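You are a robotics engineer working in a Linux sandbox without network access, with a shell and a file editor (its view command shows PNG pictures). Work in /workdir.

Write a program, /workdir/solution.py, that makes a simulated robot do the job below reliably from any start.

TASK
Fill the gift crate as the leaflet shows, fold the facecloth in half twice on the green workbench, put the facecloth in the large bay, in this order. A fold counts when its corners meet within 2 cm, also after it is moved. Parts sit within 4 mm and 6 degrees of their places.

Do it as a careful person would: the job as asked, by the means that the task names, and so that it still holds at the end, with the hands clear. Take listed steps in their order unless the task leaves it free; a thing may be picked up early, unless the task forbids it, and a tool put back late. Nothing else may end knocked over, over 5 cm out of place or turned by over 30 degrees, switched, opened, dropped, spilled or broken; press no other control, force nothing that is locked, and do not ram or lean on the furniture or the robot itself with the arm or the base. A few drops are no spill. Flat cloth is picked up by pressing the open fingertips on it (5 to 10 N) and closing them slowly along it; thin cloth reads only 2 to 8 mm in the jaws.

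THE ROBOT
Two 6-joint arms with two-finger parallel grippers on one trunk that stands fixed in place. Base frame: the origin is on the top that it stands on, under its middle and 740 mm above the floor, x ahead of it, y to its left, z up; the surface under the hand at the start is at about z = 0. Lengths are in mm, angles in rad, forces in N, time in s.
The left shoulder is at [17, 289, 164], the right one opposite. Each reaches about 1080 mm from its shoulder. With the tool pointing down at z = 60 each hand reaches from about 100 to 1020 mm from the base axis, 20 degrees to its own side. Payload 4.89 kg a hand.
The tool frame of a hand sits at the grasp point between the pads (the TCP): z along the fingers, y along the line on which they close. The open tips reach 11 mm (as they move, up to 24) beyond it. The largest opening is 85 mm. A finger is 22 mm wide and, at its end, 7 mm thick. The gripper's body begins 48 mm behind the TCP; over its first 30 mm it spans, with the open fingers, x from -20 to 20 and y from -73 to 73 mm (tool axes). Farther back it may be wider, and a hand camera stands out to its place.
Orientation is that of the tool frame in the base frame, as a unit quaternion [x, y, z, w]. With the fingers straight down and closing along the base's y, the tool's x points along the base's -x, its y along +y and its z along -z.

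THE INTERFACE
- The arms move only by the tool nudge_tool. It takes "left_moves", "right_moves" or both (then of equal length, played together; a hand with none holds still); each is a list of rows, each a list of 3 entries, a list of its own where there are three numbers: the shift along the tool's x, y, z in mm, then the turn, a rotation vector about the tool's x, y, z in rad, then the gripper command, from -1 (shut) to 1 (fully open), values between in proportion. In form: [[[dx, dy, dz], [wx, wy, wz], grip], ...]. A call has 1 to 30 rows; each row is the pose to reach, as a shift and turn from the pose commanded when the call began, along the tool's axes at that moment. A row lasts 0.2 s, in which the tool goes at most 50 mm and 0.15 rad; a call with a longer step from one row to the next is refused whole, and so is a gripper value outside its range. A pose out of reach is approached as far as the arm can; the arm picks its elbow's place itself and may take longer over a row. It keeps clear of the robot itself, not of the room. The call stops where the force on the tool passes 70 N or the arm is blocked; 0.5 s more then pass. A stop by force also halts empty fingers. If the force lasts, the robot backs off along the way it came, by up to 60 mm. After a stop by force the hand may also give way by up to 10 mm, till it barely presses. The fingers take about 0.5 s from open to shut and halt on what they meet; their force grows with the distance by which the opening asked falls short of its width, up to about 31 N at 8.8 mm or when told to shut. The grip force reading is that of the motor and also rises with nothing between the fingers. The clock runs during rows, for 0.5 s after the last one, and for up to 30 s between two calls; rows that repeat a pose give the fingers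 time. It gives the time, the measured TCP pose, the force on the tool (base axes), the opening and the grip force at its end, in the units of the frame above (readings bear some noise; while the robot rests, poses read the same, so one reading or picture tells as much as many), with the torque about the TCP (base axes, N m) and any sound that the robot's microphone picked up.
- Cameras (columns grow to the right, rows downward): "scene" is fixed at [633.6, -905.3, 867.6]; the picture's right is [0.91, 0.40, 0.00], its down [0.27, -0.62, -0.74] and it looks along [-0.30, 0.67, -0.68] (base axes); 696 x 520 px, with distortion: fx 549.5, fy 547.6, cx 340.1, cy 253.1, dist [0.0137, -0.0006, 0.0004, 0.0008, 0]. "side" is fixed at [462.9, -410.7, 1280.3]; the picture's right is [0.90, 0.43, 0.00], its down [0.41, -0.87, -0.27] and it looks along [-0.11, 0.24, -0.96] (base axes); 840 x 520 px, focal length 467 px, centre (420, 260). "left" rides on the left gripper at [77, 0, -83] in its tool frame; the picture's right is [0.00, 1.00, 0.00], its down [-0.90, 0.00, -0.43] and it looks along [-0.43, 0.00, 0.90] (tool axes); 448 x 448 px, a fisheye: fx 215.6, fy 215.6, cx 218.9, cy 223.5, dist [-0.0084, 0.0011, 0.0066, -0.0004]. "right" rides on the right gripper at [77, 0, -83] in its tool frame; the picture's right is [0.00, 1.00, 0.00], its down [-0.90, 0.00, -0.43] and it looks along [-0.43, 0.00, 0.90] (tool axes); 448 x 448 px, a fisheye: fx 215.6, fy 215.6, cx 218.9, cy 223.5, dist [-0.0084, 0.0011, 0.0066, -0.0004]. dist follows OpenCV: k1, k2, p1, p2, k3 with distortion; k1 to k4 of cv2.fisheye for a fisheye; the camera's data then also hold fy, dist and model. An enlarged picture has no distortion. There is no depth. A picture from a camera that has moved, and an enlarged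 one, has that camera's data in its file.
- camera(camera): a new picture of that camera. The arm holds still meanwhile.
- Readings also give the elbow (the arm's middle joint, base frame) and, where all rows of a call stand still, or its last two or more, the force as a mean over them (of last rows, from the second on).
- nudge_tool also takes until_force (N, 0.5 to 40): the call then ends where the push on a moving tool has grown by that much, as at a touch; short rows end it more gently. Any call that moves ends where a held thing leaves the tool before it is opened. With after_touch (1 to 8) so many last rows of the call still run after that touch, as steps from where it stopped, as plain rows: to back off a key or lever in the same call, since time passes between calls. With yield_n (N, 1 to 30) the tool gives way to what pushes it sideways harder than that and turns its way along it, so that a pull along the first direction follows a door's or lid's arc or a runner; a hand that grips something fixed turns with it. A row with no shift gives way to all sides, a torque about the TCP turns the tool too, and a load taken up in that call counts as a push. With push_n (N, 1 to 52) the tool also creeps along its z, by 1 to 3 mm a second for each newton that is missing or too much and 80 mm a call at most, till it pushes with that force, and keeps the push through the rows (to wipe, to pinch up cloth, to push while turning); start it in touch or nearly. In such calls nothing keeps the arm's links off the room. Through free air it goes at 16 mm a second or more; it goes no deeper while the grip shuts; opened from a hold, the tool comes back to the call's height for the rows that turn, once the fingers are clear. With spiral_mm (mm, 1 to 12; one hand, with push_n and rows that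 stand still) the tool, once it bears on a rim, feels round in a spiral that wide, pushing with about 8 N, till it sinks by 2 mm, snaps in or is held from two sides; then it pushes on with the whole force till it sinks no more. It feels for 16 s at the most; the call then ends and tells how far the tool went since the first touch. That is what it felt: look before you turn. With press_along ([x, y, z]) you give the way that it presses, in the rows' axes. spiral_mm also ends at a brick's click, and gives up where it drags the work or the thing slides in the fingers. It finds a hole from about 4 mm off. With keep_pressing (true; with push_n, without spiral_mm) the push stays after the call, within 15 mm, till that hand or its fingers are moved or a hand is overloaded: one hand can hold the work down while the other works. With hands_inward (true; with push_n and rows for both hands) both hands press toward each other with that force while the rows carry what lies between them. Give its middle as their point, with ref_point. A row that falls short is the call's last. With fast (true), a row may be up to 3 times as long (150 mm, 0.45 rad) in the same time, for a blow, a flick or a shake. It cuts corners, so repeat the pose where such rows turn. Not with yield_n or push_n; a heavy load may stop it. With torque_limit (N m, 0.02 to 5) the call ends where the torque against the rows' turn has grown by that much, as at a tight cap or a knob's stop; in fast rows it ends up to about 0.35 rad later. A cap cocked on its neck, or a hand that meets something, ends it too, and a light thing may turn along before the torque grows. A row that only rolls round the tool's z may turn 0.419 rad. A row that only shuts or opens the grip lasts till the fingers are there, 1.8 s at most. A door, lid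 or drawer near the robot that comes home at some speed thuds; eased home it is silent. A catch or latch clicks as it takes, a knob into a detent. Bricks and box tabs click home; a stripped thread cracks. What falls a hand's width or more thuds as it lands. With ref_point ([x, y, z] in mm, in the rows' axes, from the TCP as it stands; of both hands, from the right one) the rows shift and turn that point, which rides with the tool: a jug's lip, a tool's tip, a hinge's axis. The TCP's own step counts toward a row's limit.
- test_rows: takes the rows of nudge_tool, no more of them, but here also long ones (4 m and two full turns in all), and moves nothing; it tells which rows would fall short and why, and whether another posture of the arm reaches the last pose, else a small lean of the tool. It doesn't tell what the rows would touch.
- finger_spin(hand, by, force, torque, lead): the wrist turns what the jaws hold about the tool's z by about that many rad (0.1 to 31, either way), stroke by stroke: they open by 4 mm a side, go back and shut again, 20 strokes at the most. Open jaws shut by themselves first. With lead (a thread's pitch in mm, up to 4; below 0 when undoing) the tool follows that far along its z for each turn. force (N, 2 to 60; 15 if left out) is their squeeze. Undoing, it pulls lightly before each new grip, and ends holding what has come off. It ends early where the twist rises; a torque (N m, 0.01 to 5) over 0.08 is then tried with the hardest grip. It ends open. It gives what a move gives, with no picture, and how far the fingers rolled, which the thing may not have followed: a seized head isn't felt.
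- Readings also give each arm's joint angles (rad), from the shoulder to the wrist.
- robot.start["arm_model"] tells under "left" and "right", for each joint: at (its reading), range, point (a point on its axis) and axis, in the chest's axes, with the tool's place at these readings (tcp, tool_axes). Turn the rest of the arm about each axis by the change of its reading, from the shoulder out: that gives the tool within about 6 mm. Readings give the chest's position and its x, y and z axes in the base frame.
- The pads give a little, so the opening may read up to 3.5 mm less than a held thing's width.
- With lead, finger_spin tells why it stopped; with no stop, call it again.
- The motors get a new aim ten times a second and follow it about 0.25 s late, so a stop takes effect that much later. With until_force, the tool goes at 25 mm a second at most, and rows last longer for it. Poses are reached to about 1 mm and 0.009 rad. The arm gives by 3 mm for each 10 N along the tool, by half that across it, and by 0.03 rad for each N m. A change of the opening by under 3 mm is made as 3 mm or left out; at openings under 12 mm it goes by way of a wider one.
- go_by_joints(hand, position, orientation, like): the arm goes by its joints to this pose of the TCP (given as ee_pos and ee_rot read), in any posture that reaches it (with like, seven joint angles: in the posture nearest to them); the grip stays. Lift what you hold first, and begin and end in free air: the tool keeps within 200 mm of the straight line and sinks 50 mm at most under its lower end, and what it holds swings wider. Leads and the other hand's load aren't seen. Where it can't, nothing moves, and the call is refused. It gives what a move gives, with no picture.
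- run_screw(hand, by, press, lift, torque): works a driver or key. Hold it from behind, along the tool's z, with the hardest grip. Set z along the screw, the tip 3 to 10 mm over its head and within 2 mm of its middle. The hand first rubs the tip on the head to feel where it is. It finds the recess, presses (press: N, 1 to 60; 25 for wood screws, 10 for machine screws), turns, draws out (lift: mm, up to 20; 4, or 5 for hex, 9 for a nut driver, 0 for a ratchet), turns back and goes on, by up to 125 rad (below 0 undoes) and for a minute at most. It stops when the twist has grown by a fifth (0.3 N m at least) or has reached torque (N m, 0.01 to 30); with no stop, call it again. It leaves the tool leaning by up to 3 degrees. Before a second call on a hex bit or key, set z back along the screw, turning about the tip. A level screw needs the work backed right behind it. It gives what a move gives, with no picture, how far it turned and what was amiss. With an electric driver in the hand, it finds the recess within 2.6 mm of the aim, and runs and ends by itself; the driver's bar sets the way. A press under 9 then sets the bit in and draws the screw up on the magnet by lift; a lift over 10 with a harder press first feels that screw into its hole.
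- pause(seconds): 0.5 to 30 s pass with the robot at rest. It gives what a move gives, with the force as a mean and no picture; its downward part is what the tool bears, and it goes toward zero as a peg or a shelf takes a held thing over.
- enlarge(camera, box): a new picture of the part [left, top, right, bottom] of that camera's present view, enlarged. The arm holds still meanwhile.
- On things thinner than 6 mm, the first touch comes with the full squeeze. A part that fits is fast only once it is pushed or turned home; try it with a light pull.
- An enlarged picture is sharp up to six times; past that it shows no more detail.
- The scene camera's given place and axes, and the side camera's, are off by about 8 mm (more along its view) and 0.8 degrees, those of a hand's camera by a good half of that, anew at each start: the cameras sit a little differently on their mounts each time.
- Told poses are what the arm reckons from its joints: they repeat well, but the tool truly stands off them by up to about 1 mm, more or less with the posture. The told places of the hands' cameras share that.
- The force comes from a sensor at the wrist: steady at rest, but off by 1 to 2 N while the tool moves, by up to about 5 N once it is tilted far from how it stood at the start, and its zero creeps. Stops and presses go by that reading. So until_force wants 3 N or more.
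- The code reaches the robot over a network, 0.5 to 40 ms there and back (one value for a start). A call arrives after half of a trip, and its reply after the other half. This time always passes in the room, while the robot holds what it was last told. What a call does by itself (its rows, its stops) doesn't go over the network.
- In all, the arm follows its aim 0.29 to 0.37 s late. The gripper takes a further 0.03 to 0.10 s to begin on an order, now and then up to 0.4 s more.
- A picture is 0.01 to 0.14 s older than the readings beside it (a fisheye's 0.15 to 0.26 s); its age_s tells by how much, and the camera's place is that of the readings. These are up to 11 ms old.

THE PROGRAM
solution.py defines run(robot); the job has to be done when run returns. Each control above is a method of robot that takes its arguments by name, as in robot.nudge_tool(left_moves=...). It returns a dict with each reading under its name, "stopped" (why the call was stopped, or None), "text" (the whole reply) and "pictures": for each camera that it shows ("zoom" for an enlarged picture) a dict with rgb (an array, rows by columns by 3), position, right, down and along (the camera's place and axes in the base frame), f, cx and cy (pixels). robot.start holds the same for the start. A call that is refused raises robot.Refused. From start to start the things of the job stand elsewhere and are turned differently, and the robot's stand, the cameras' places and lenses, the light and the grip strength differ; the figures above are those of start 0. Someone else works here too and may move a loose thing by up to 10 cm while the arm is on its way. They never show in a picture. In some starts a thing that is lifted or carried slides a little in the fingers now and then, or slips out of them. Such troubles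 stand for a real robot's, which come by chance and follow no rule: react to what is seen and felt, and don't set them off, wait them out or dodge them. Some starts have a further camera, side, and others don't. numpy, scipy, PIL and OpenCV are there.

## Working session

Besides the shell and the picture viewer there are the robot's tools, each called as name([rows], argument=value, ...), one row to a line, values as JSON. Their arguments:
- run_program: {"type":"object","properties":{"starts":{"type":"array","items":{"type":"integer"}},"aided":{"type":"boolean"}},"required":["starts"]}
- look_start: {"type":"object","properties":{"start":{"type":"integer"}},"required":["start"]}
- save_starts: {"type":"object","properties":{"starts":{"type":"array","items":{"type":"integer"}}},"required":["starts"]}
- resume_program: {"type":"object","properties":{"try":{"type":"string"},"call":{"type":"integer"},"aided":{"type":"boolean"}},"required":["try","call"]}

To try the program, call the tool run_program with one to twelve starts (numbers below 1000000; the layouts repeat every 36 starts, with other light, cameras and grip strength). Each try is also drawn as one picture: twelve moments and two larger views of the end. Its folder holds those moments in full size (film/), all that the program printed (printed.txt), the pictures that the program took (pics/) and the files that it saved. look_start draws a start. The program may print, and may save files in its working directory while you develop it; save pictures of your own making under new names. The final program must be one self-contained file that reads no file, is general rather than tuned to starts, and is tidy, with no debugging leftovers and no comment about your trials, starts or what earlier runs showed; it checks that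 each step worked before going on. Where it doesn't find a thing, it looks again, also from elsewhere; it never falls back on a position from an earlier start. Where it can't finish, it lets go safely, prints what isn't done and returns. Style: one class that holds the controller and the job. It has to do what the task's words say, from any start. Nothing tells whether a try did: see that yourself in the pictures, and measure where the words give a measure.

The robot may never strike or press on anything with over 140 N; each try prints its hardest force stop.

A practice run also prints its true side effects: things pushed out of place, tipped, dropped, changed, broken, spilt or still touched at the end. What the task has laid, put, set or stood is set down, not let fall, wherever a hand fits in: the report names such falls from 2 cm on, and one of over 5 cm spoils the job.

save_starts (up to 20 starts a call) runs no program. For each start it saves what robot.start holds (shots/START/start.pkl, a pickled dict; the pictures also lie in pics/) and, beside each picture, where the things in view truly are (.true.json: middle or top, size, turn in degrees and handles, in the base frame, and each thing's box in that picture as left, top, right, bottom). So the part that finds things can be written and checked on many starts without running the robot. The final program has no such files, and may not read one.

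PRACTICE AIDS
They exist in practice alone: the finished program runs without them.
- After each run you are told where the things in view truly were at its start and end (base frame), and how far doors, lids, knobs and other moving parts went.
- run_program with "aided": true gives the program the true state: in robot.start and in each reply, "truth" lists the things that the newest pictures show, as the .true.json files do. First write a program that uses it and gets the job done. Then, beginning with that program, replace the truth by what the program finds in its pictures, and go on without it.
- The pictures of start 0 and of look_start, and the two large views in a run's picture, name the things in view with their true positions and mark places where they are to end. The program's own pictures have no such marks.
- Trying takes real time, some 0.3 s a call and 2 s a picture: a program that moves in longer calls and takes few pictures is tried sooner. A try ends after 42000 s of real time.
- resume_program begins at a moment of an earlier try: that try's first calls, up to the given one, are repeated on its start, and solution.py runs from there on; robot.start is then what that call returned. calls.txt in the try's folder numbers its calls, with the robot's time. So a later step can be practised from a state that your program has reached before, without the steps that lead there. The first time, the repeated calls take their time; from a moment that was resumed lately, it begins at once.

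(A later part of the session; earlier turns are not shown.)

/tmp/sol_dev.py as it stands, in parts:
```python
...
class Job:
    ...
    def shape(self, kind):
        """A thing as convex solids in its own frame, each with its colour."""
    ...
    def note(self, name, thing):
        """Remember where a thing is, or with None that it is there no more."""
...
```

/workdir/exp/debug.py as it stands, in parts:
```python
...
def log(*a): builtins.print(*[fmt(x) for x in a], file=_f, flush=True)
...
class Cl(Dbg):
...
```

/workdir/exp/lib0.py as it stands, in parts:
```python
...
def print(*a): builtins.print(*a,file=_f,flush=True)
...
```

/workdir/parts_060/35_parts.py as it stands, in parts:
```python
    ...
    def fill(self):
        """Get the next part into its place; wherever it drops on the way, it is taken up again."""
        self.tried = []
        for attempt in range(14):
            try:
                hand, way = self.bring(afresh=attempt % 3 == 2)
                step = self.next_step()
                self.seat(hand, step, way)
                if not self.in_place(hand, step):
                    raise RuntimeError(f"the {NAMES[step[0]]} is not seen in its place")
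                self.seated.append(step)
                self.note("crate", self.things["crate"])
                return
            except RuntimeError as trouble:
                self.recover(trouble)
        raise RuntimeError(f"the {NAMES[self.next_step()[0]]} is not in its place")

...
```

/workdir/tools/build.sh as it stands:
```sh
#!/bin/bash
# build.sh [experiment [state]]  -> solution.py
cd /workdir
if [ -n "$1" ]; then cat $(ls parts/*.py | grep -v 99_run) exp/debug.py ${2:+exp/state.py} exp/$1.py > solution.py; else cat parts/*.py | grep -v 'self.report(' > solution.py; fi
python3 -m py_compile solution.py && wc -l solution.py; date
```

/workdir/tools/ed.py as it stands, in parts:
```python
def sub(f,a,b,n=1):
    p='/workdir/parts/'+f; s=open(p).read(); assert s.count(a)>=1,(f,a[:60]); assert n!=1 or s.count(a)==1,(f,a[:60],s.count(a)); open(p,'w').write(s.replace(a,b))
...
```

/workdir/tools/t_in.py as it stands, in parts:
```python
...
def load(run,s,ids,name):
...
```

```bash
cd /workdir && sed -n 232,396p parts/35_parts.py
```

```text
        self.held[hand] = dict(self.thing(thing["kind"], pinch - squared @ grip["place"], squared), width=self.opening(hand))

    def back_off(self, hand, distance):
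        """From a touch, back along the tool till it presses no more, and that much farther."""
        pressing = max(-np.dot(self.now[hand + "_force"], self.tool(hand)[1][:, 2]), 0.0)
        self.move(hand, self.backed(self.pose(hand), distance + min(0.03 * pressing, 1.0)))

    def check_hold(self, hand):
        held = self.held[hand]
        if self.opening(hand) < max(held["width"] - 8.0, min(0.4 * held["width"], 1.2)):
            self.held[hand] = None
            raise RuntimeError(f"the {NAMES[held['kind']]} slipped out of the fingers")

    def carried(self, hand, pose=None):
        """The held thing in the base frame, with the tool where it is or at a pose."""
        place, axes = self.tool(hand) if pose is None else (pose[:3], self.axes(pose))
        held = self.held[hand]
        return dict(held, place=place + axes @ held["place"], axes=axes @ held["axes"])

    def note_carried(self, hand, thing):
        place, axes = self.tool(hand)
        self.held[hand].update(place=(thing["place"] - place) @ axes, axes=axes.T @ thing["axes"])

    def holding_pose(self, hand, place, axes):
        """The pose of the tool that brings its held thing to this place and these axes."""
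        tool_axes = axes @ self.held[hand]["axes"].T
        return self.pose_of(hand, place - tool_axes @ self.held[hand]["place"], tool_axes)

    def let_go(self, hand, spare=14.0, back=70.0):
        self.gap[hand] = max(self.opening(hand) - 2.0, 0.0)
        self.set_gap(hand, min(self.opening(hand) + spare, FULL_GAP), rows=3)
        self.held[hand] = None
        self.go(hand, self.backed(self.pose(hand), back), step=18.0)

    def set_down(self, hand, aside=False):
        """Put the held part down on a free place beside the crate or in the large bay, which is preferred for setting it aside."""
        self.check_hold(hand)
        pose, crate = self.pose(hand), self.things["crate"]
        thing = self.squared(self.carried(hand, self.at(pose, None, pose[5])))
        if thing["kind"] == "short" and abs(thing["axes"][2, 0]) > 0.9:
            # On its end it could not be taken any better, so it is leant over and comes to lie flat.
            thing["axes"] = self.turn(0.6 * thing["axes"][:, 2]) @ thing["axes"]
        rest = UP * (thing["place"][2] - self.corners(thing)[:, 2].min() + BOARD_TOP)
        places = [(crate["place"] + [x, y, 0.0], 0.0) for x in np.arange(-120.0, 121.0, 40.0) for y in np.arange(-420.0, -219.0, 40.0)]
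        if thing["kind"] != "long":
            places += [(self.placed(crate, [x, y, 0.0]), 15.0 if aside else -15.0) for x in (10.0, 50.0) for y in (-65.0, 0.0, 65.0)]
        best, gap = (-np.inf, None), self.opening(hand) + 14.0
        for (place, merit), turn in itertools.product(places, (0.0, 0.8, -0.8, 1.6)):
            low = self.holding_pose(hand, place + rest, self.turn(UP * turn) @ thing["axes"])
            room = min(self.clearance(hand, low, gap), self.bench_room(place) - 80.0)
            merit += min(room, 35.0) - np.abs((low - pose) * [1, 1, 0, 0, 0, 150]).sum() / 100.0
            if room > 2.0 and merit > best[0]:
                best = (merit, low)
        if best[1] is None:
            raise RuntimeError(f"there is no free place for the {NAMES[thing['kind']]}")
        low = best[1]
        self.travel(hand, self.shifted(low, UP * 110.0))
        self.check_hold(hand)
        self.move(hand, self.shifted(low, UP * 15.0), step=5.0, until_force=6.0)
        self.move(hand, self.shifted(low, -UP * (BOARD_TOP + 8.0)), step=3.0, until_force=4.0)
        thing = self.carried(hand)
        if self.pose(hand)[2] > low[2] + 16.0:
            self.obstacles["felt"] = self.corners(thing)
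            raise RuntimeError(f"something is under the {NAMES[thing['kind']]}")
        self.let_go(hand)
        self.note_loose(thing)

    # ------------------------------------------------------------------ turning a part upright

    def plan_hand_over(self, giver):
        """Poses of both hands at which the other one can take the held part by its top."""
        taker, held, best = self.other(giver), self.held[giver], {"merit": -np.inf}
        across = held["axes"].T[:, 1]
        grips = [grip for grip in self.grips(held) if grip["merit"] == 0.0 and abs(grip["axes"][:, 2] @ across) < 0.7]
        if held["kind"] in BOTTLES:
            grips = sorted(grips, key=lambda grip: -abs(grip["axes"][:, 1] @ across))[:2]
        elif held["kind"] == "short" and abs(across[1]) > 0.7:
            grips = []
        crate = self.things["crate"]["place"]
        leans = [(0.0, 0.0)] + [self.lean_to(self.heading(way), angle) for angle in (0.5, 0.8, 1.2, 1.57) for way in np.arange(8) * np.pi / 4]
        for z, x, grip, lean, yaw in itertools.product((200.0, 300.0), (40.0, -40.0), grips, leans, np.arange(8) * np.pi / 4):
            taking = self.unwound(taker, self.at(crate + [x, -40.0, z], None, yaw, lean))
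            axes = self.axes(taking) @ grip["axes"].T
            giving = self.holding_pose(giver, taking[:3] - axes @ grip["place"], axes)
            ease = -z / 12.0 - sum(8.0 * (pose[3:5] @ pose[3:5]) + 2.0 * abs(self.twist(hand, pose))
                                   for hand, pose in ((giver, giving), (taker, taking)))
            if ease + 40.0 < best["merit"]:
                continue
            room = min(self.clearance(giver, giving), self.clearance(taker, taking))
            if room > 15.0:
                room = min(room, self.arms_apart({giver: giving, taker: taking}, 40.0, fingers=False),
                           self.clearance(giver, self.backed(giving, 95.0)), self.clearance(taker, self.backed(taking, 115.0)))
                if room > 5.0 and min(room, 40.0) + ease > best["merit"]:
                    best = dict(grip, merit=min(room, 40.0) + ease, giving=giving, gap=grip["width"] + 30.0)
        return best

    def hand_over(self, giver):
        """Pass a part that was taken lying to the other hand, which takes it by its top."""
        taker, plan = self.other(giver), self.plan_hand_over(giver)
        if "giving" not in plan:
            self.set_down(giver, aside=True)
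            raise RuntimeError("the other hand cannot get at the part as it was held")
        self.park(taker)
        self.travel(giver, plan["giving"])
        self.check_hold(giver)
        self.travel(taker, self.backed(self.grip_pose(taker, self.carried(giver), plan), 110.0), gap=plan["gap"])
        self.fit_carried(giver, [self.look(hand, self.corners(self.carried(giver)), 25.0) for hand in HANDS])
        thing = self.carried(giver)
        self.take(taker, thing, plan, self.grip_pose(taker, thing, plan))
        self.let_go(giver, 20.0, 90.0)
        self.check_hold(taker)
        self.park(giver)
        return taker

    # ------------------------------------------------------------------ seating parts

    def seating_pose(self, hand, step, way, lift=0.0):
        """The pose that holds the part at its place, or so much above it, in one of its alike ways round."""
        goal, held = self.goal(step, lift), self.held[hand]
        if step[0] in BOTTLES:
            across = self.bearing(held["axes"][1])
            axes = goal["axes"] @ self.turn(UP * ((0.0, np.pi, 0.5, np.pi - 0.5)[way] - across))
        else:
            axes = goal["axes"] @ np.diag([(1, 1, 1), (-1, -1, 1), (1, -1, -1), (-1, 1, -1)][way])
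        return self.holding_pose(hand, goal["place"], axes)

    def plan_seating(self, hand, step):
        """The best way round for the held part; None if this hold allows none."""
        best = (-np.inf, None)
        for way in range(4):
            pose = self.seating_pose(hand, step, way)
            room = min(self.clearance(hand, self.shifted(pose, UP * lift), self.opening(hand) + 12.0, load=False) for lift in (0.0, 60.0, 120.0))
            merit = min(room, 6.0) - 2.0 * abs(self.twist(hand, pose)) - 3.0 * (way > 1)
            if room > 0.5 and np.linalg.norm(pose[3:5]) < 0.8 and merit > best[0]:
                best = (merit, way)
        return best[1]

    def post_watcher(self, hand, step, way):
        """Bring the other hand to where its camera sees the crate and the part over it from the side."""
        watcher, place = self.other(hand), self.goal(step, 30.0)["place"]
        side = 1.0 if watcher == "left" else -1.0
        angles = (2.3, 0.9, 0.65) if step[0] == "long" else (0.9, 1.15, 0.65, 1.45)
        eyes = [place + far * self.heading(side * angle) + UP * height for far, height in ((290.0, 220.0), (290.0, 290.0), (220.0, 300.0)) for angle in angles]
        beside = [self.seating_pose(hand, step, way, lift) for lift in (0.0, 70.0, 150.0)]
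        pose = self.vantage(watcher, eyes, np.r_[self.rim(), [place + UP * 60.0] * 6], beside=beside)
        if pose is None:
            raise RuntimeError("there is no place to watch the crate from")
        if np.abs((self.pose(watcher) - pose) * [1, 1, 1, 100, 100, 100]).max() > 5.0:
            self.travel(watcher, pose, gap=FULL_GAP)

    def aligned_views(self, hand, points):
        """Close views of both hands on these points, the other hand's made to agree with this one's on the crate."""
        lookers = (hand, self.other(hand))
        wide = [self.look(looker, self.rim(), 15.0) for looker in lookers]
        crates = [self.fit(self.things["crate"], [view], 10.0, SLACK_COARSE) for view in wide]
        if min(crate["support"] for crate in crates) < 0.5:
            crates[1] = self.find_crate(wide[1:])
            crates[0] = self.fit(crates[1], wide[:1], 10.0, SLACK_COARSE)
            if min(crate["support"] for crate in crates) < 0.4:
                self.go(hand, self.shifted(self.pose(hand), UP * 100.0))
                self.park(hand)
                self.find_crate_again(self.other(hand))
                raise RuntimeError("the crate is no longer where it was seen")
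        self.note("crate", crates[0])
        views = [self.look(looker, points, 12.0 + np.ptp(points, axis=0).max() / 14) for looker in lookers]
```

```bash
cd /workdir && sed -n 60,214p parts/30_scene.py; ls runs/060_start102 | head; wc -l runs/060_start102/calls.txt
```

```text
    def bench_room(self, points):
        """How far the outermost of these points lies inside the edge of the bench."""
        return min(cv2.pointPolygonTest(self.bench, point[:2], True) for point in np.atleast_2d(points).tolist())

    def overview(self, names):
        """Find the crate, the leaflet or both from high above, from one place after another."""
        finders = {name: find for name, find in (("crate", self.find_crate), ("leaflet", self.find_leaflet)) if name in names}
        for hand, eye in (("left", (490.0, 120.0)), ("left", (600.0, -20.0)), ("right", (520.0, -250.0)), ("left", (450.0, 300.0))):
            if self.held[hand]:
                continue
            pose = self.pose(hand)
            self.move(hand, self.at(pose, max(pose[2], 430.0), pose[5]))
            self.travel(hand, self.over(hand, eye, 540.0, 0.0, 0.3), gap=FULL_GAP)
            view = self.look(hand)
            self.balance(view)
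            self.widen_bench(view)
            for name in list(finders):
                thing = finders[name]([view])
                if thing["support"] > 0.45:
                    self.note(name, thing)
                    del finders[name]
            if not finders:
                return
        raise RuntimeError(f"the {next(iter(finders))} was not found")

    def find_crate_again(self, hand):
        eyes = [self.things["crate"]["place"] + [30.0, y, 560.0] for y in (0.0, -80.0, 80.0)]
        for view in self.look_from(hand, eyes, self.rim(), 170.0):
            crate = self.find_crate([view])
            if crate["support"] > 0.45:
                self.note("crate", crate)
                return
        self.overview(["crate"])

    def follow_crate(self, views):
        """The crate is light: see whether it has been pushed."""
        crate = self.fit(self.levelled(self.things["crate"]), views, 16.0, SLACK_LEVEL)
        if crate["support"] < 0.5:
            crate = self.find_crate(views)
        if crate["support"] > 0.45:
            self.note("crate", crate)

    def calibrate(self, hand):
        """Find how a hand's camera truly sits, from views of the crate that all have to agree."""
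        side = 1.0 if hand == "left" else -1.0
        for _ in range(3):
            views = []
            for x, y, z, yaw in ((-30.0, 150.0, 470.0, 0.2), (70.0, -110.0, 430.0, -1.4), (20.0, 0.0, 270.0, -2.9),
                                 (10.0, 30.0, 260.0, -1.5), (0.0, 0.0, 265.0, 0.1), (10.0, 40.0, 330.0, 1.2)):
                eyes = [self.things["crate"]["place"] + [x + out, side * y, z + rise] for rise in (0.0, 50.0) for out in (0.0, 50.0)]
                views += self.look_from(hand, eyes, self.rim(), 25.0, [side * yaw, side * yaw * 0.8])
            self.mount[hand] = np.zeros(6)
            crate = self.fit(self.levelled(self.things["crate"]), views, 20.0, SLACK_LEVEL, calibrate=hand)
            if len(views) > 3 and min(self.fit(crate, [view], 1.5, SLACK_LEVEL)["support"] for view in views) > 0.5:
                self.note("crate", crate)
                return
            self.mount[hand] = np.zeros(6)
            self.find_crate_again(hand)
        raise RuntimeError(f"the {hand} camera could not be checked against the crate")

    def measure_leaflet(self, hand):
        for reach in (20.0, None):
            leaflet = self.things["leaflet"]
            eyes = [self.placed(leaflet, [x, y, 560.0]) for x in (260.0, 340.0) for y in (0.0, 100.0, -100.0)]
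            views = self.look_from(hand, eyes, self.corners(leaflet), 25.0 if reach else 130.0)
            leaflet = self.fit(leaflet, views, reach, SLACK_COARSE) if reach or not views else self.find_leaflet(views)
            if leaflet["support"] > 0.5:
                self.note("leaflet", self.levelled(self.fit(self.levelled(leaflet), views, 12.0, SLACK_LEVEL)))
                return

    def survey(self, dropped=False):
        """Find the loose parts: after a drop first in the crate; on its right from above and from the sides; then all over the bench."""
        crate_x, crate_y, _ = self.things["crate"]["place"]
        rounds = [((crate_x, 0.0), (150.0, 150.0), (("right", -90.0, -130.0, 350.0), ("right", 70.0, 0.0, 350.0), ("right", -90.0, 130.0, 350.0))),
                  ((470.0, -330.0), (290.0, 230.0), (("right", -110.0, -60.0, 540.0), ("right", 140.0, 70.0, 540.0), ("right", 90.0, -130.0, 540.0))),
                  ((470.0, -290.0), (220.0, 170.0), (("right", 40.0, -240.0, 380.0), ("right", 210.0, -40.0, 400.0), ("right", 30.0, 210.0, 400.0))),
                  ((470.0, 0.0), (260.0, 260.0), (("right", -10.0, -100.0, 540.0), ("left", 150.0, 30.0, 540.0), ("left", -20.0, 130.0, 540.0))),
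                  ((470.0, 330.0), (290.0, 230.0), (("left", -70.0, 90.0, 540.0), ("left", 140.0, -70.0, 540.0)))]
        doubted = self.loose()
        for (x, aside), halves, stations in rounds[0 if dropped else 1:]:
            middle, views = np.array([x, crate_y + aside, 0.0]), []
            for hand, *eye in stations:
                eye = middle + eye + self.chance.uniform(-20.0, 20.0, 3)
                eyes = [eye - [x, y, z] for z in (0.0, 60.0) for y in (0.0, 80.0) for x in (0.0, 60.0, -60.0)]
                views += self.look_from(hand, eyes, self.patch(middle + UP * 20.0, *halves), 20.0)
            for view in views:
                self.widen_bench(view)
            if views and stations is rounds[0][2]:
                self.follow_crate(views)
            for name in [name for name in doubted if views and np.all(np.abs(self.things[name]["place"] - middle)[:2] < halves)]:
                doubted.remove(name)
                if self.fit(self.things[name], views, 4.0, SLACK_NEAR)["support"] < 0.45:
                    self.note(name, None)
            if views:
                self.add_parts(views, dropped)
            if not self.missing():
                return

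    def inspect(self, name):
        """Look at a loose part closely from three sides and find it anew. Gives the views."""
        thing, hand, views = self.things[name], self.plan_pick(name).get("hand", "right"), []
        far = 1.3 if thing["kind"] == "long" else 1.0
        for angle in np.array([-1.57, 0.0, 1.57]) + self.spot(self.things["crate"])[2]:
            eyes = [thing["place"] + far * (120.0 * self.heading(angle + swing) + UP * z) for z in (240.0, 310.0) for swing in (0.0, 0.5, -0.5, np.pi)]
            views += self.look_from(hand, eyes, self.corners(thing), 40.0)
        if views and np.linalg.norm(thing["place"] - self.things["crate"]["place"]) < 220.0:
            self.follow_crate([self.look(hand, self.rim(), 40.0)])
        views = [self.mask(view, name) for view in views]
        self.note(name, self.find_stray(thing["kind"], views, [thing]) if views else None)
        if name not in self.things:
            raise RuntimeError(f"the {NAMES[thing['kind']]} is no longer where it was seen")
        return views

    def note_board(self):
        """Remember the edge and the ribs of the board while the short dividers still stand in it."""
        def top(x, y, half_x, half_y, z):
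            spans = (np.linspace(-half, half, 2 + int(half / 2.5)) for half in (half_x, half_y))
            return np.array(list(itertools.product(*spans, [z]))) + [x, y, 0.0]

        places = [self.things[name]["place"] for name in self.loose("short") if not self.lies_low(self.things[name])]
        if len(places) == 4 and np.ptp(places, axis=0)[1] < 12.0:
            board = top(*BOARD, BOARD_TOP - 3.0)
            edge = board[(np.abs(board[:, :2] - BOARD[:2]) - BOARD[2:]).max(axis=1) > -12.0]
            self.obstacles["board"] = np.concatenate([edge] + [top(*rib, RIB_TOP) for rib in RIBS]) + np.mean(places, axis=0) * [1.0, 1.0, 0.0]

    def missing(self):
        """The kinds of the parts that are neither in their places nor known to lie loose."""
        kinds = [step[0] for step in STEPS if step not in self.seated]
        for name in self.loose():
            if self.things[name]["kind"] in kinds:
                kinds.remove(self.things[name]["kind"])
        return kinds

    def add_parts(self, views, dropped):
        """Note the missing parts that the views show."""
        views = [self.mask(view) for view in views]
        if any(kind in DIVIDERS for kind in self.missing()):
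            known = [self.goal(step) for step in self.seated] + [self.things[name] for name in self.loose()]
            for thing in self.find_dividers(views):
                if (thing["kind"] in self.missing() and not any(self.inside(other, thing["place"], 8.0) for other in known)
                        and (not dropped or self.agreement(thing, views) > 0.4)):
                    self.note_loose(self.settled(thing, views, 8.0))
        for kind in self.missing():
            if kind in DIVIDERS:
                views = [self.mask(view) for view in views]
            thing = self.find_stray(kind, views) if dropped or kind in BOTTLES else None
            if thing:
                self.note_loose(thing)

    def note_loose(self, thing):
        self.note(next(name for name in (f"{thing['kind']} {number}" for number in itertools.count()) if name not in self.things), thing)

    def loose(self, kind=None):
        return [name for name, thing in self.things.items()
                if name not in ("crate", "leaflet") and kind in (None, thing["kind"])]
calls.txt
film
film.png
pics
printed.txt
solution.py
1477 runs/060_start102/calls.txt
```

```bash
cd /workdir/tools && python3 - <<'E'
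from ed import *
sub('35_parts.py','''                self.seated.append(step)
                self.note("crate", self.things["crate"])
''','''                self.seated.append(step)
                self.obstacles.pop("felt", None)
                self.note("crate", self.things["crate"])
''')
E
cd /workdir && cat > exp/h1.py <<'E'

def run(robot):
    s = Cl(robot)
    try: s.run()
    except Exception: log(traceback.format_exc())
    log('END', s.calls, s.now['time_s'])
E
tools/build.sh h1; cat tools/lg.sh
```

```text
2818 solution.py
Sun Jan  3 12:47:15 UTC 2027
#!/bin/bash
# lg.sh RUN start range
sed -n "$3" /workdir/runs/$1_start$2/log.txt | grep -v "leaflet\|= \[\|clear_round\|= False\|= True\|dig_out\|= right\|= left\|> pick\|> inspect\|> drag\|crate crate\|> lift\|> survey\|> add_parts\|> rub\|> lower\|> in_place" | awk '/shut/{if(p)next;p=1;print;next}{p=0;print}' | sed -E 's/the force on the tool changed by as much as was a//; s/^ +//; s/ t [0-9.]+//; s/(take call [0-9]+ [a-z]+) .*\.\. /\1 /; s/note (v[0-9]+) [a-z]+ ([0-9]) /\1 \2/; s/PRINT Trying again: (the )?/!! /; s/\.0\b//g' | cut -c1-${4:-150}
```

run_program(starts=[102], aided=true)

```text
start 102: the program ran to its end; ended at 1282 s after 822 calls; force stops 0; side effects: none; picture: runs/063_start102/film.png
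truly, at the start (base frame, mm): pine gift crate middle [490.0, -110.0, 20.0], turned 90.0 degrees; long divider middle [500.0, -283.0, 26.0], turned 180.0 degrees; short divider middle [599.0, -340.0, 26.0], turned 90.0 degrees; short divider middle [533.0, -340.0, 26.0], turned 90.0 degrees; short divider middle [467.0, -340.0, 26.0], turned 90.0 degrees; short divider middle [401.0, -340.0, 26.0], turned 90.0 degrees; pink serum bottle middle [312.0, -406.0, 42.0], turned 0.0 degrees; teal toner flask middle [688.0, -261.0, 48.0], turned 151.0 degrees; orange sun lotion bottle middle [553.0, -559.0, 20.0], turned 4.0 degrees; purple night cream jar middle [427.0, -558.0, 28.0], turned -54.0 degrees; blue cleanser bottle middle [550.0, -410.0, 47.0], turned -180.0 degrees; facecloth middle [449.0, 218.0, 24.0], its own corners [[412.0, 163.0, 3.0], [500.0, 203.0, 3.0], [498.0, 369.0, 3.0], [384.0, 162.0, 3.0]], 30% lying open; green workbench top [300.0, -20.0, 0.0], turned 90.0 degrees; large bay top [517.0, -110.0, 5.0], turned 90.0 degrees; gift set leaflet middle [194.0, -136.0, 133.0], turned 87.0 degrees; board of gift parts middle [500.0, -380.0, 8.0], turned 90.0 degrees
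truly, at the end (base frame, mm): pine gift crate middle [490.0, -111.0, 20.0], turned 90.0 degrees; long divider middle [419.0, -112.0, 23.0], turned -90.0 degrees; short divider middle [393.0, -87.0, 23.0], turned 179.0 degrees; short divider middle [393.0, -137.0, 23.0], turned 179.0 degrees; short divider middle [393.0, -37.0, 23.0], turned -180.0 degrees; short divider middle [394.0, -187.0, 23.0], turned 180.0 degrees; pink serum bottle middle [395.0, -211.0, 47.0], turned 34.0 degrees; teal toner flask middle [394.0, -162.0, 53.0], turned -123.0 degrees; orange sun lotion bottle middle [394.0, -112.0, 48.0], turned 95.0 degrees; purple night cream jar middle [395.0, -63.0, 33.0], turned 87.0 degrees; blue cleanser bottle middle [394.0, -13.0, 44.0], turned -25.0 degrees; facecloth middle [515.0, -101.0, 19.0], its own corners [[444.0, -32.0, 18.0], [447.0, -36.0, 13.0], [440.0, -29.0, 8.0], [448.0, -35.0, 30.0]], 25% lying open; green workbench top [300.0, -20.0, 0.0], turned 90.0 degrees; large bay top [517.0, -111.0, 5.0], turned 90.0 degrees; board of gift parts middle [500.0, -381.0, 8.0], turned 90.0 degrees
```

```bash
cd /workdir && grep -n "PRINT\|> fill \|END\|STAGE" runs/063_start102/log.txt | cut -c1-170
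```

```text
4:PRINT Trying again: no clear way for the left arm
33:> fill call 68 t 97.0
43:PRINT Trying again: the right arm was stopped: stopped in row 4 (right hand): the held thing left the tool; the commanded pose is now the measured one
83:> fill call 147 t 215.2
108:> fill call 190 t 264.0
118:PRINT Trying again: the right arm was stopped: stopped in row 1 (right hand): the held thing left the tool; the commanded pose is now the measured one
153:> fill call 259 t 350.0
176:> fill call 300 t 394.1
180:PRINT Trying again: the short divider is no longer where it was seen
208:PRINT Trying again: the short divider is not seen in its place
244:> fill call 420 t 538.6
257:PRINT Trying again: the right arm was stopped: stopped in row 11 (right hand): the held thing left the tool; the commanded pose is now the measured one
295:> fill call 495 t 651.6
315:> fill call 528 t 700.3
340:> fill call 575 t 776.9
349:PRINT Trying again: the right arm was stopped: stopped in row 4 (right hand): the held thing left the tool; the commanded pose is now the measured one
382:> fill call 644 t 879.5
395:PRINT Trying again: the right arm was stopped: stopped in row 17 (right hand): the held thing left the tool; the commanded pose is now the measured one
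438:STAGE spread 723
450:STAGE fold1 740
467:STAGE fold2 773
482:STAGE away 797
494:PRINT The job is done.
495:END 817 1282.0
```

```bash
cd /workdir && sed -n 1,12p runs/063_start102/log.txt | cut -c1-200; echo ...; tools/lg.sh 063 102 '176,243p' 190; echo; tools/lg.sh 063 102 '315,340p' 190
```

```text
> overview call 0 t 0.0 ['crate', 'leaflet']
   note v1 crate crate@[488.0, -120.8, 1.3] z[-0.0, -0.002, 1.0] yaw-0.4 sup0.77 TRUE [490.0, -110.0, 20.0] yaw 90.0 tilt 0
  > back_out call 6 t 9.6 left
PRINT Trying again: no clear way for the left arm
> overview call 7 t 10.4 ['crate', 'leaflet']
   note v2 crate crate@[494.2, -121.3, 6.7] z[-0.0, 0.004, 1.0] yaw-0.4 sup0.79 TRUE [490.0, -110.0, 20.0] yaw 90.0 tilt 0
   note v2 leaflet leaflet@[228.2, -144.3, 4.7] z[0.0, 0.004, 1.0] yaw2.5 sup0.48
> calibrate call 11 t 13.4 left
   note v7 crate crate@[491.6, -109.7, 0.0] z[-0.0, 0.0, 1.0] yaw0.1 sup0.96 TRUE [490.0, -110.0, 20.0] yaw 90.0 tilt 0
> measure_leaflet call 27 t 39.1 left
   note v8 leaflet leaflet@[231.2, -136.9, -0.0] z[0.0, 0.0, 1.0] yaw2.6 sup0.73
> make_room call 30 t 42.1 [['right', [394.61, -9.74, 60.0, 0.0, 0.0, 0.0]], ['right', [511.61, -109.74, 190.0, 0.0, 0.0, 0.0]], ['right', [591.61, -359.74, 30.0, 0.0, 0.0, 0.0]], ['right', [551.61, -
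...
> fill call 300
!! short divider is no longer where it was seen
v99 0short@[467.5, -346.1, 26] z[-0, -0, 1] yaw91.4 sup0.82 TRUE [467, -345, 26] yaw 89 tilt 0
v100 0short@[466.7, -345.9, 25.2] z[0.028, 0.017, 0.999] yaw89.5 sup0.92 TRUE [467, -345, 26] yaw 89 tilt 0
v101 0short@[466.7, -345.5, 24.7] z[0.031, 0.001, 1] yaw88.8 sup0.96 TRUE [467, -345, 26] yaw 89 tilt 0
> take call 325 right [467.31, -345.47, 44.64, -0, 0.03, -1.59]
shut [467.5, -345.8, 45.2, -0.01, 0.03, -1.59] 4 [0.2, -0.1, 1.7]
> seat call 331 right ['short', -97, 75, 0] 1
carried v105 short@[392.6, -37.8, 84.8] z[-0.023, 0, 1] yaw-179.8 sup0.62 moved [-0.51, -1.35, -0.43] gap 4 TRUE [393, -37, 87] yaw -180 tilt 0
carried v109 short@[394.6, -36.1, 63] z[0.021, -0.008, 1] yaw-179.8 sup0.66 moved [0.34, 0.14, 0.95] gap 4 TRUE [394, -35, 64] yaw -180 tilt 1
STOP 352   [394.6, -35, 73, 0, -0, 0] [0.3, -0.1, 1.1]
STOP 355   [394, -35.3, 42.1, 0, 0, 0] [0.2, 0.1, 1.7]
!! short divider is not seen in its place
v116 0short@[392.4, -35.7, 23.8] z[-0.006, 0.007, 1] yaw-179.8 sup0.76 TRUE [393, -35, 23] yaw -180 tilt 0
v120 0short@[391.9, -35.9, 23.3] z[0.012, -0.009, 1] yaw-179.3 sup0.76 TRUE [393, -35, 23] yaw -180 tilt 0
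v121 0short@[391.9, -36.1, 23.5] z[0.011, 0.005, 1] yaw-180 sup0.77 TRUE [393, -35, 23] yaw -180 tilt 0
> take call 386 right [392.14, -35.98, 43.45, -0.01, 0.01, 0]
shut [392.2, -36.4, 43.9, -0.01, 0.02, 0] 4 [-0.2, 0, 1.6]
> seat call 392 right ['short', -97, 75, 0] 1
carried v125 short@[394.2, -37.6, 82.6] z[-0.021, -0.002, 1] yaw-179.9 sup0.51 moved [1.2, -1.21, -1.99] gap 4 TRUE [394, -36, 84] yaw -180 tilt 0
carried v129 short@[392.6, -38.4, 62] z[0.017, 0.006, 1] yaw-179.4 sup0.65 moved [0.1, 0.31, 0.06] gap 4 TRUE [392, -37, 64] yaw -179 tilt 1
STOP 413   [392.1, -36.9, 43.5, -0.01, 0.02, 0.01] [-0.3, 0.3, 2.1]

> fill call 528
v164 0orange@[553.7, -559.1, 19.8] z[-0.049, -0.999, 0] yaw-2.8 sup0.96 TRUE [553, -559, 20] yaw 4 tilt 90
v165 0orange@[553.6, -559, 19.7] z[-0.048, -0.999, -0] yaw-2.8 sup0.95 TRUE [553, -559, 20] yaw 4 tilt 90
> take call 534 right [555.05, -537.53, 33.98, 0, 0.03, -1.62]
shut [554.9, -537.5, 34.1, 0, 0.03, -1.62] 38.4 [-0.7, 0.3, 2.3]
> hand_over call 540 right
carried v167 orange@[477.3, -177.3, 165.5] z[-0.506, 0.512, 0.694] yaw-75.6 sup0.66 moved [1.82, -0.24, -0.2] gap 38.4 TRUE [476, -178, 165] yaw 142 tilt 46
> take call 547 left [452.58, -152.23, 199.37, -0.57, -0.56, -0.78]
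shut [452.2, -152.6, 199.4, -0.57, -0.56, -0.78] 32.4 [0.1, 0.5, 0.1]
> seat call 555 left ['orange', -97, 0, 0] 0
carried v171 orange@[394.7, -110.7, 148] z[0.006, -0.002, 1] yaw-111.9 sup0.73 moved [1.4, 1.13, 0.14] gap 32.8 TRUE [393, -111, 148] yaw 95 tilt 0
STOP 568   [393.5, -112.4, 96.8, 0, -0, -1.56] [0.1, 0, 0.4]
> fill call 575
```

```bash
cd /workdir && sed -n 1,5p runs/060_start102/calls.txt | cut -c1-250; grep -n -i "stop\|block" runs/060_start102/calls.txt | grep -v "force on the tool changed" | cut -c1-220 | head -20; ls runs/060_start102/pics | wc -l; ls runs/060_start102/pics | tail -3
```

```text
1 1.5 s nudge_tool
2 2.7 s nudge_tool
3 3.7 s pause
4 3.7 s camera
5 7.6 s nudge_tool
608
974_zoom.png
993_zoom.json
993_zoom.png
```

View /workdir/runs/060_start102/film.png

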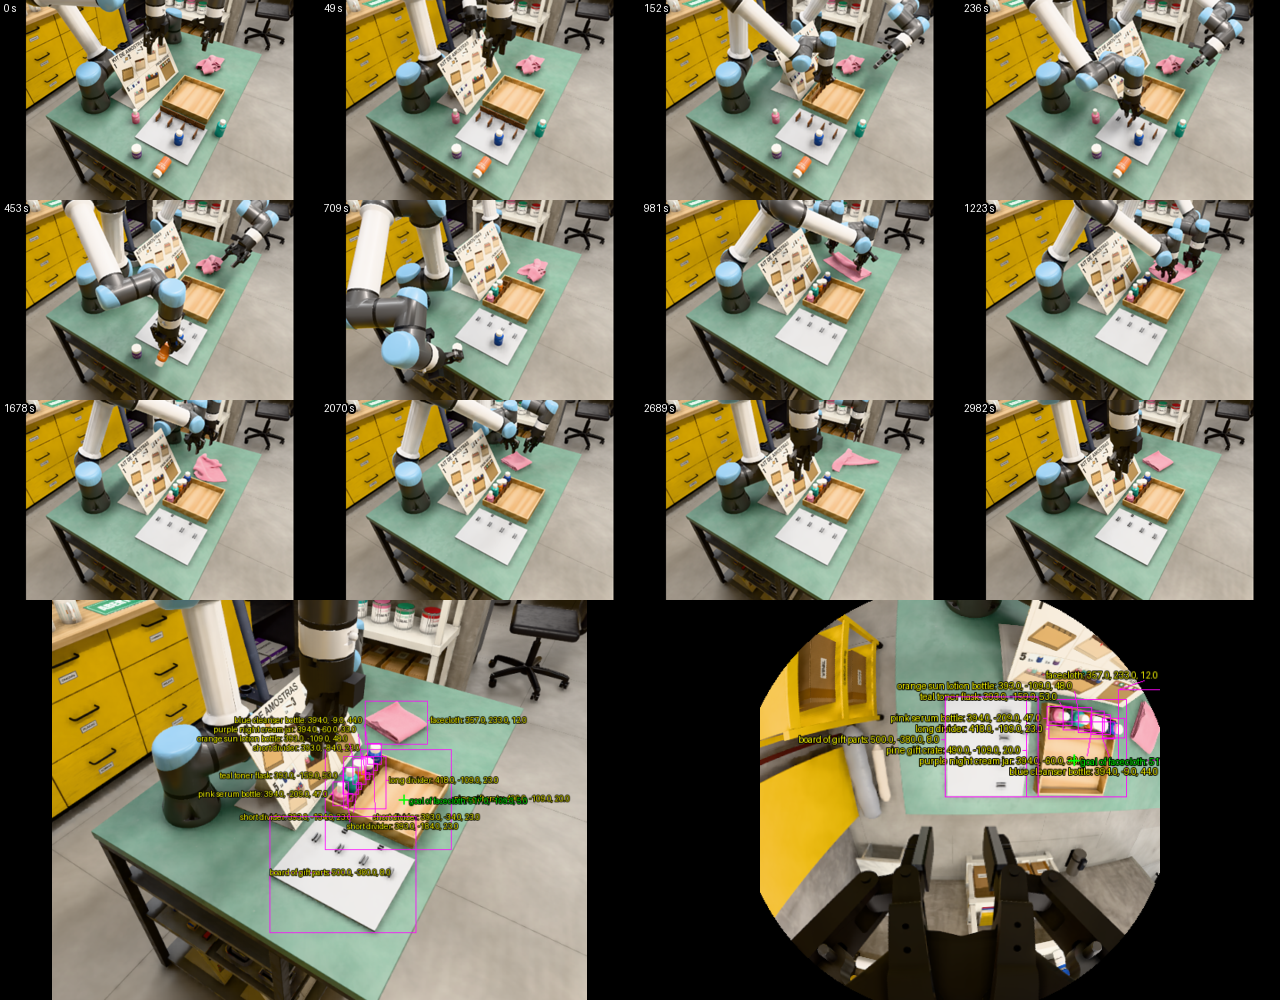

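```bash
cd /workdir/tools && cat > /tmp/o.py <<'E'
import cv2, numpy as np, glob, re, json
fs = sorted(glob.glob('/workdir/runs/060_start102/pics/*.png'), key=lambda f: int(re.findall(r'/(\d+)_', f)[-1]))
out=[]
for f in fs:
    im = cv2.imread(f); h = cv2.cvtColor(im, cv2.COLOR_BGR2HSV)
    m = (h[...,0]>5)&(h[...,0]<16)&(h[...,1]>150)&(h[...,2]>100)
    j = json.load(open(f[:-3]+'json'))
    out.append('%s:%.1f%s'%(f.split('/')[-1][:-9], 100*m.mean(), np.round(j['position']).astype(int).tolist() if m.mean()>0.02 else ''))
print(' '.join(out[110:]))
E
python3 /tmp/o.py
```

```text
373:0.1 374:0.8 384:0.1 385:2.5[575, 66, 304] 386:0.5 387:6.6[575, 66, 304] 390:8.4[554, -559, 250] 393:12.3[562, -462, 204] 406:16.7[548, -131, 407] 407:7.8[433, -272, 119] 419:17.4[551, -131, 406] 420:8.3[433, -272, 119] 436:4.6[451, 43, 280] 437:8.3[467, -322, 168] 449:2.0 450:13.0[463, -341, 198] 462:5.0[540, -166, 291] 465:7.7[660, -48, 291] 468:5.2[541, 74, 293] 469:1.0 473:3.9[546, 17, 270] 483:4.3[530, 58, 198] 484:10.3[532, -346, 135] 496:3.1[394, -32, 279] 497:2.1[572, -337, 298] 498:7.9[394, -32, 279] 499:14.6[572, -337, 298] 508:1.5 509:0.8 510:7.8[395, -19, 274] 511:12.0[572, -337, 298] 514:0.0 517:0.0 528:0.6 531:0.8 535:0.7 538:0.1 541:0.4 544:0.4 548:0.0 551:0.0 554:0.0 557:0.0 567:0.3 568:3.7[572, 168, 283] 569:0.0 570:1.8 580:0.4 581:3.3[572, 168, 283] 582:0.6 583:22.7[572, 168, 283] 586:0.0 589:0.0 600:0.3 601:3.1[574, 218, 294] 602:0.1 603:1.3 613:0.2 614:3.2[574, 218, 294] 615:0.0 616:7.1[574, 218, 294] 627:0.3 632:0.5 635:0.2 655:0.0 660:0.0 661:0.0 670:0.0 671:0.0 675:0.0 676:0.0 684:0.1 687:0.0 690:0.0 695:0.0 696:0.0 710:0.0 713:0.0 716:0.6 719:0.0 722:0.7 725:0.0 728:0.6 731:0.0 734:0.0 754:0.0 774:0.0 777:0.3 796:0.0 815:0.0 834:0.0 854:0.0 873:0.0 878:0.0 879:0.0 888:0.0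 889:0.0 892:0.0 893:0.0 901:0.1 904:0.0 907:0.0 913:0.0 914:0.0 927:0.0 930:0.0 933:0.7 936:0.0 939:0.7 942:0.0 945:0.7 948:0.0 951:0.0 971:0.0 974:0.1 993:0.0 1011:0.0 1016:0.0 1017:0.0 1026:0.0 1027:0.0 1031:0.0 1032:0.0 1040:0.1 1043:0.0 1046:0.0 1065:0.0 1071:0.0 1072:0.0 1081:0.0 1082:0.0 1085:0.0 1086:0.0 1094:0.1 1097:0.0 1100:0.0 1105:0.0 1106:0.0 1119:0.0 1122:0.0 1125:0.0 1130:0.0 1131:0.0 1144:0.0 1147:0.0 1150:0.7 1153:0.0 1156:0.7 1159:0.0 1162:0.7 1165:0.0 1168:0.0 1187:0.0 1190:0.1 1210:0.0 1229:0.0 1247:0.0 1260:0.1 1263:0.4 1282:0.0 1300:0.0 1303:0.0 1322:0.0 1325:0.2 1343:0.0 1362:0.0 1365:0.2 1377:0.0 1380:0.1 1399:0.0 1417:0.0 1436:0.0 1454:0.2 1457:0.3 1475:0.0 1481:0.0 1482:0.0 1491:0.0 1492:0.0 1495:0.0 1496:0.0 1504:0.2 1507:0.0 1510:0.0 1515:0.0 1516:0.0 1529:0.0 1532:0.0 1535:0.7 1538:0.0 1541:0.7 1544:0.0 1547:0.7 1550:0.0
```

```bash
cd /workdir/tools && cat > /tmp/o2.py <<'E'
import cv2, numpy as np, glob, sys
run=sys.argv[1]; ids=sys.argv[2:]
ims=[]
for i in ids:
    im=cv2.imread(glob.glob('/workdir/runs/%s/pics/%s_*.png'%(run,i))[0]); s=360/max(im.shape[:2]); im=cv2.resize(im,None,fx=s,fy=s,interpolation=cv2.INTER_AREA)
    c=np.zeros((360,360,3),np.uint8); c[:im.shape[0],:im.shape[1]]=im; cv2.putText(c,i,(4,16),0,0.6,(0,255,255),2); ims.append(c)
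while len(ims)%4: ims.append(np.zeros((360,360,3),np.uint8))
cv2.imwrite('/workdir/view/o.png',np.vstack([np.hstack(ims[i:i+4]) for i in range(0,len(ims),4)]))
E
cp /tmp/o2.py mosaic_pics.py; python3 /tmp/o2.py 060_start102 393 406 407 419 420 436 437 450 462 473 483 484
```

```text
(no output)
```

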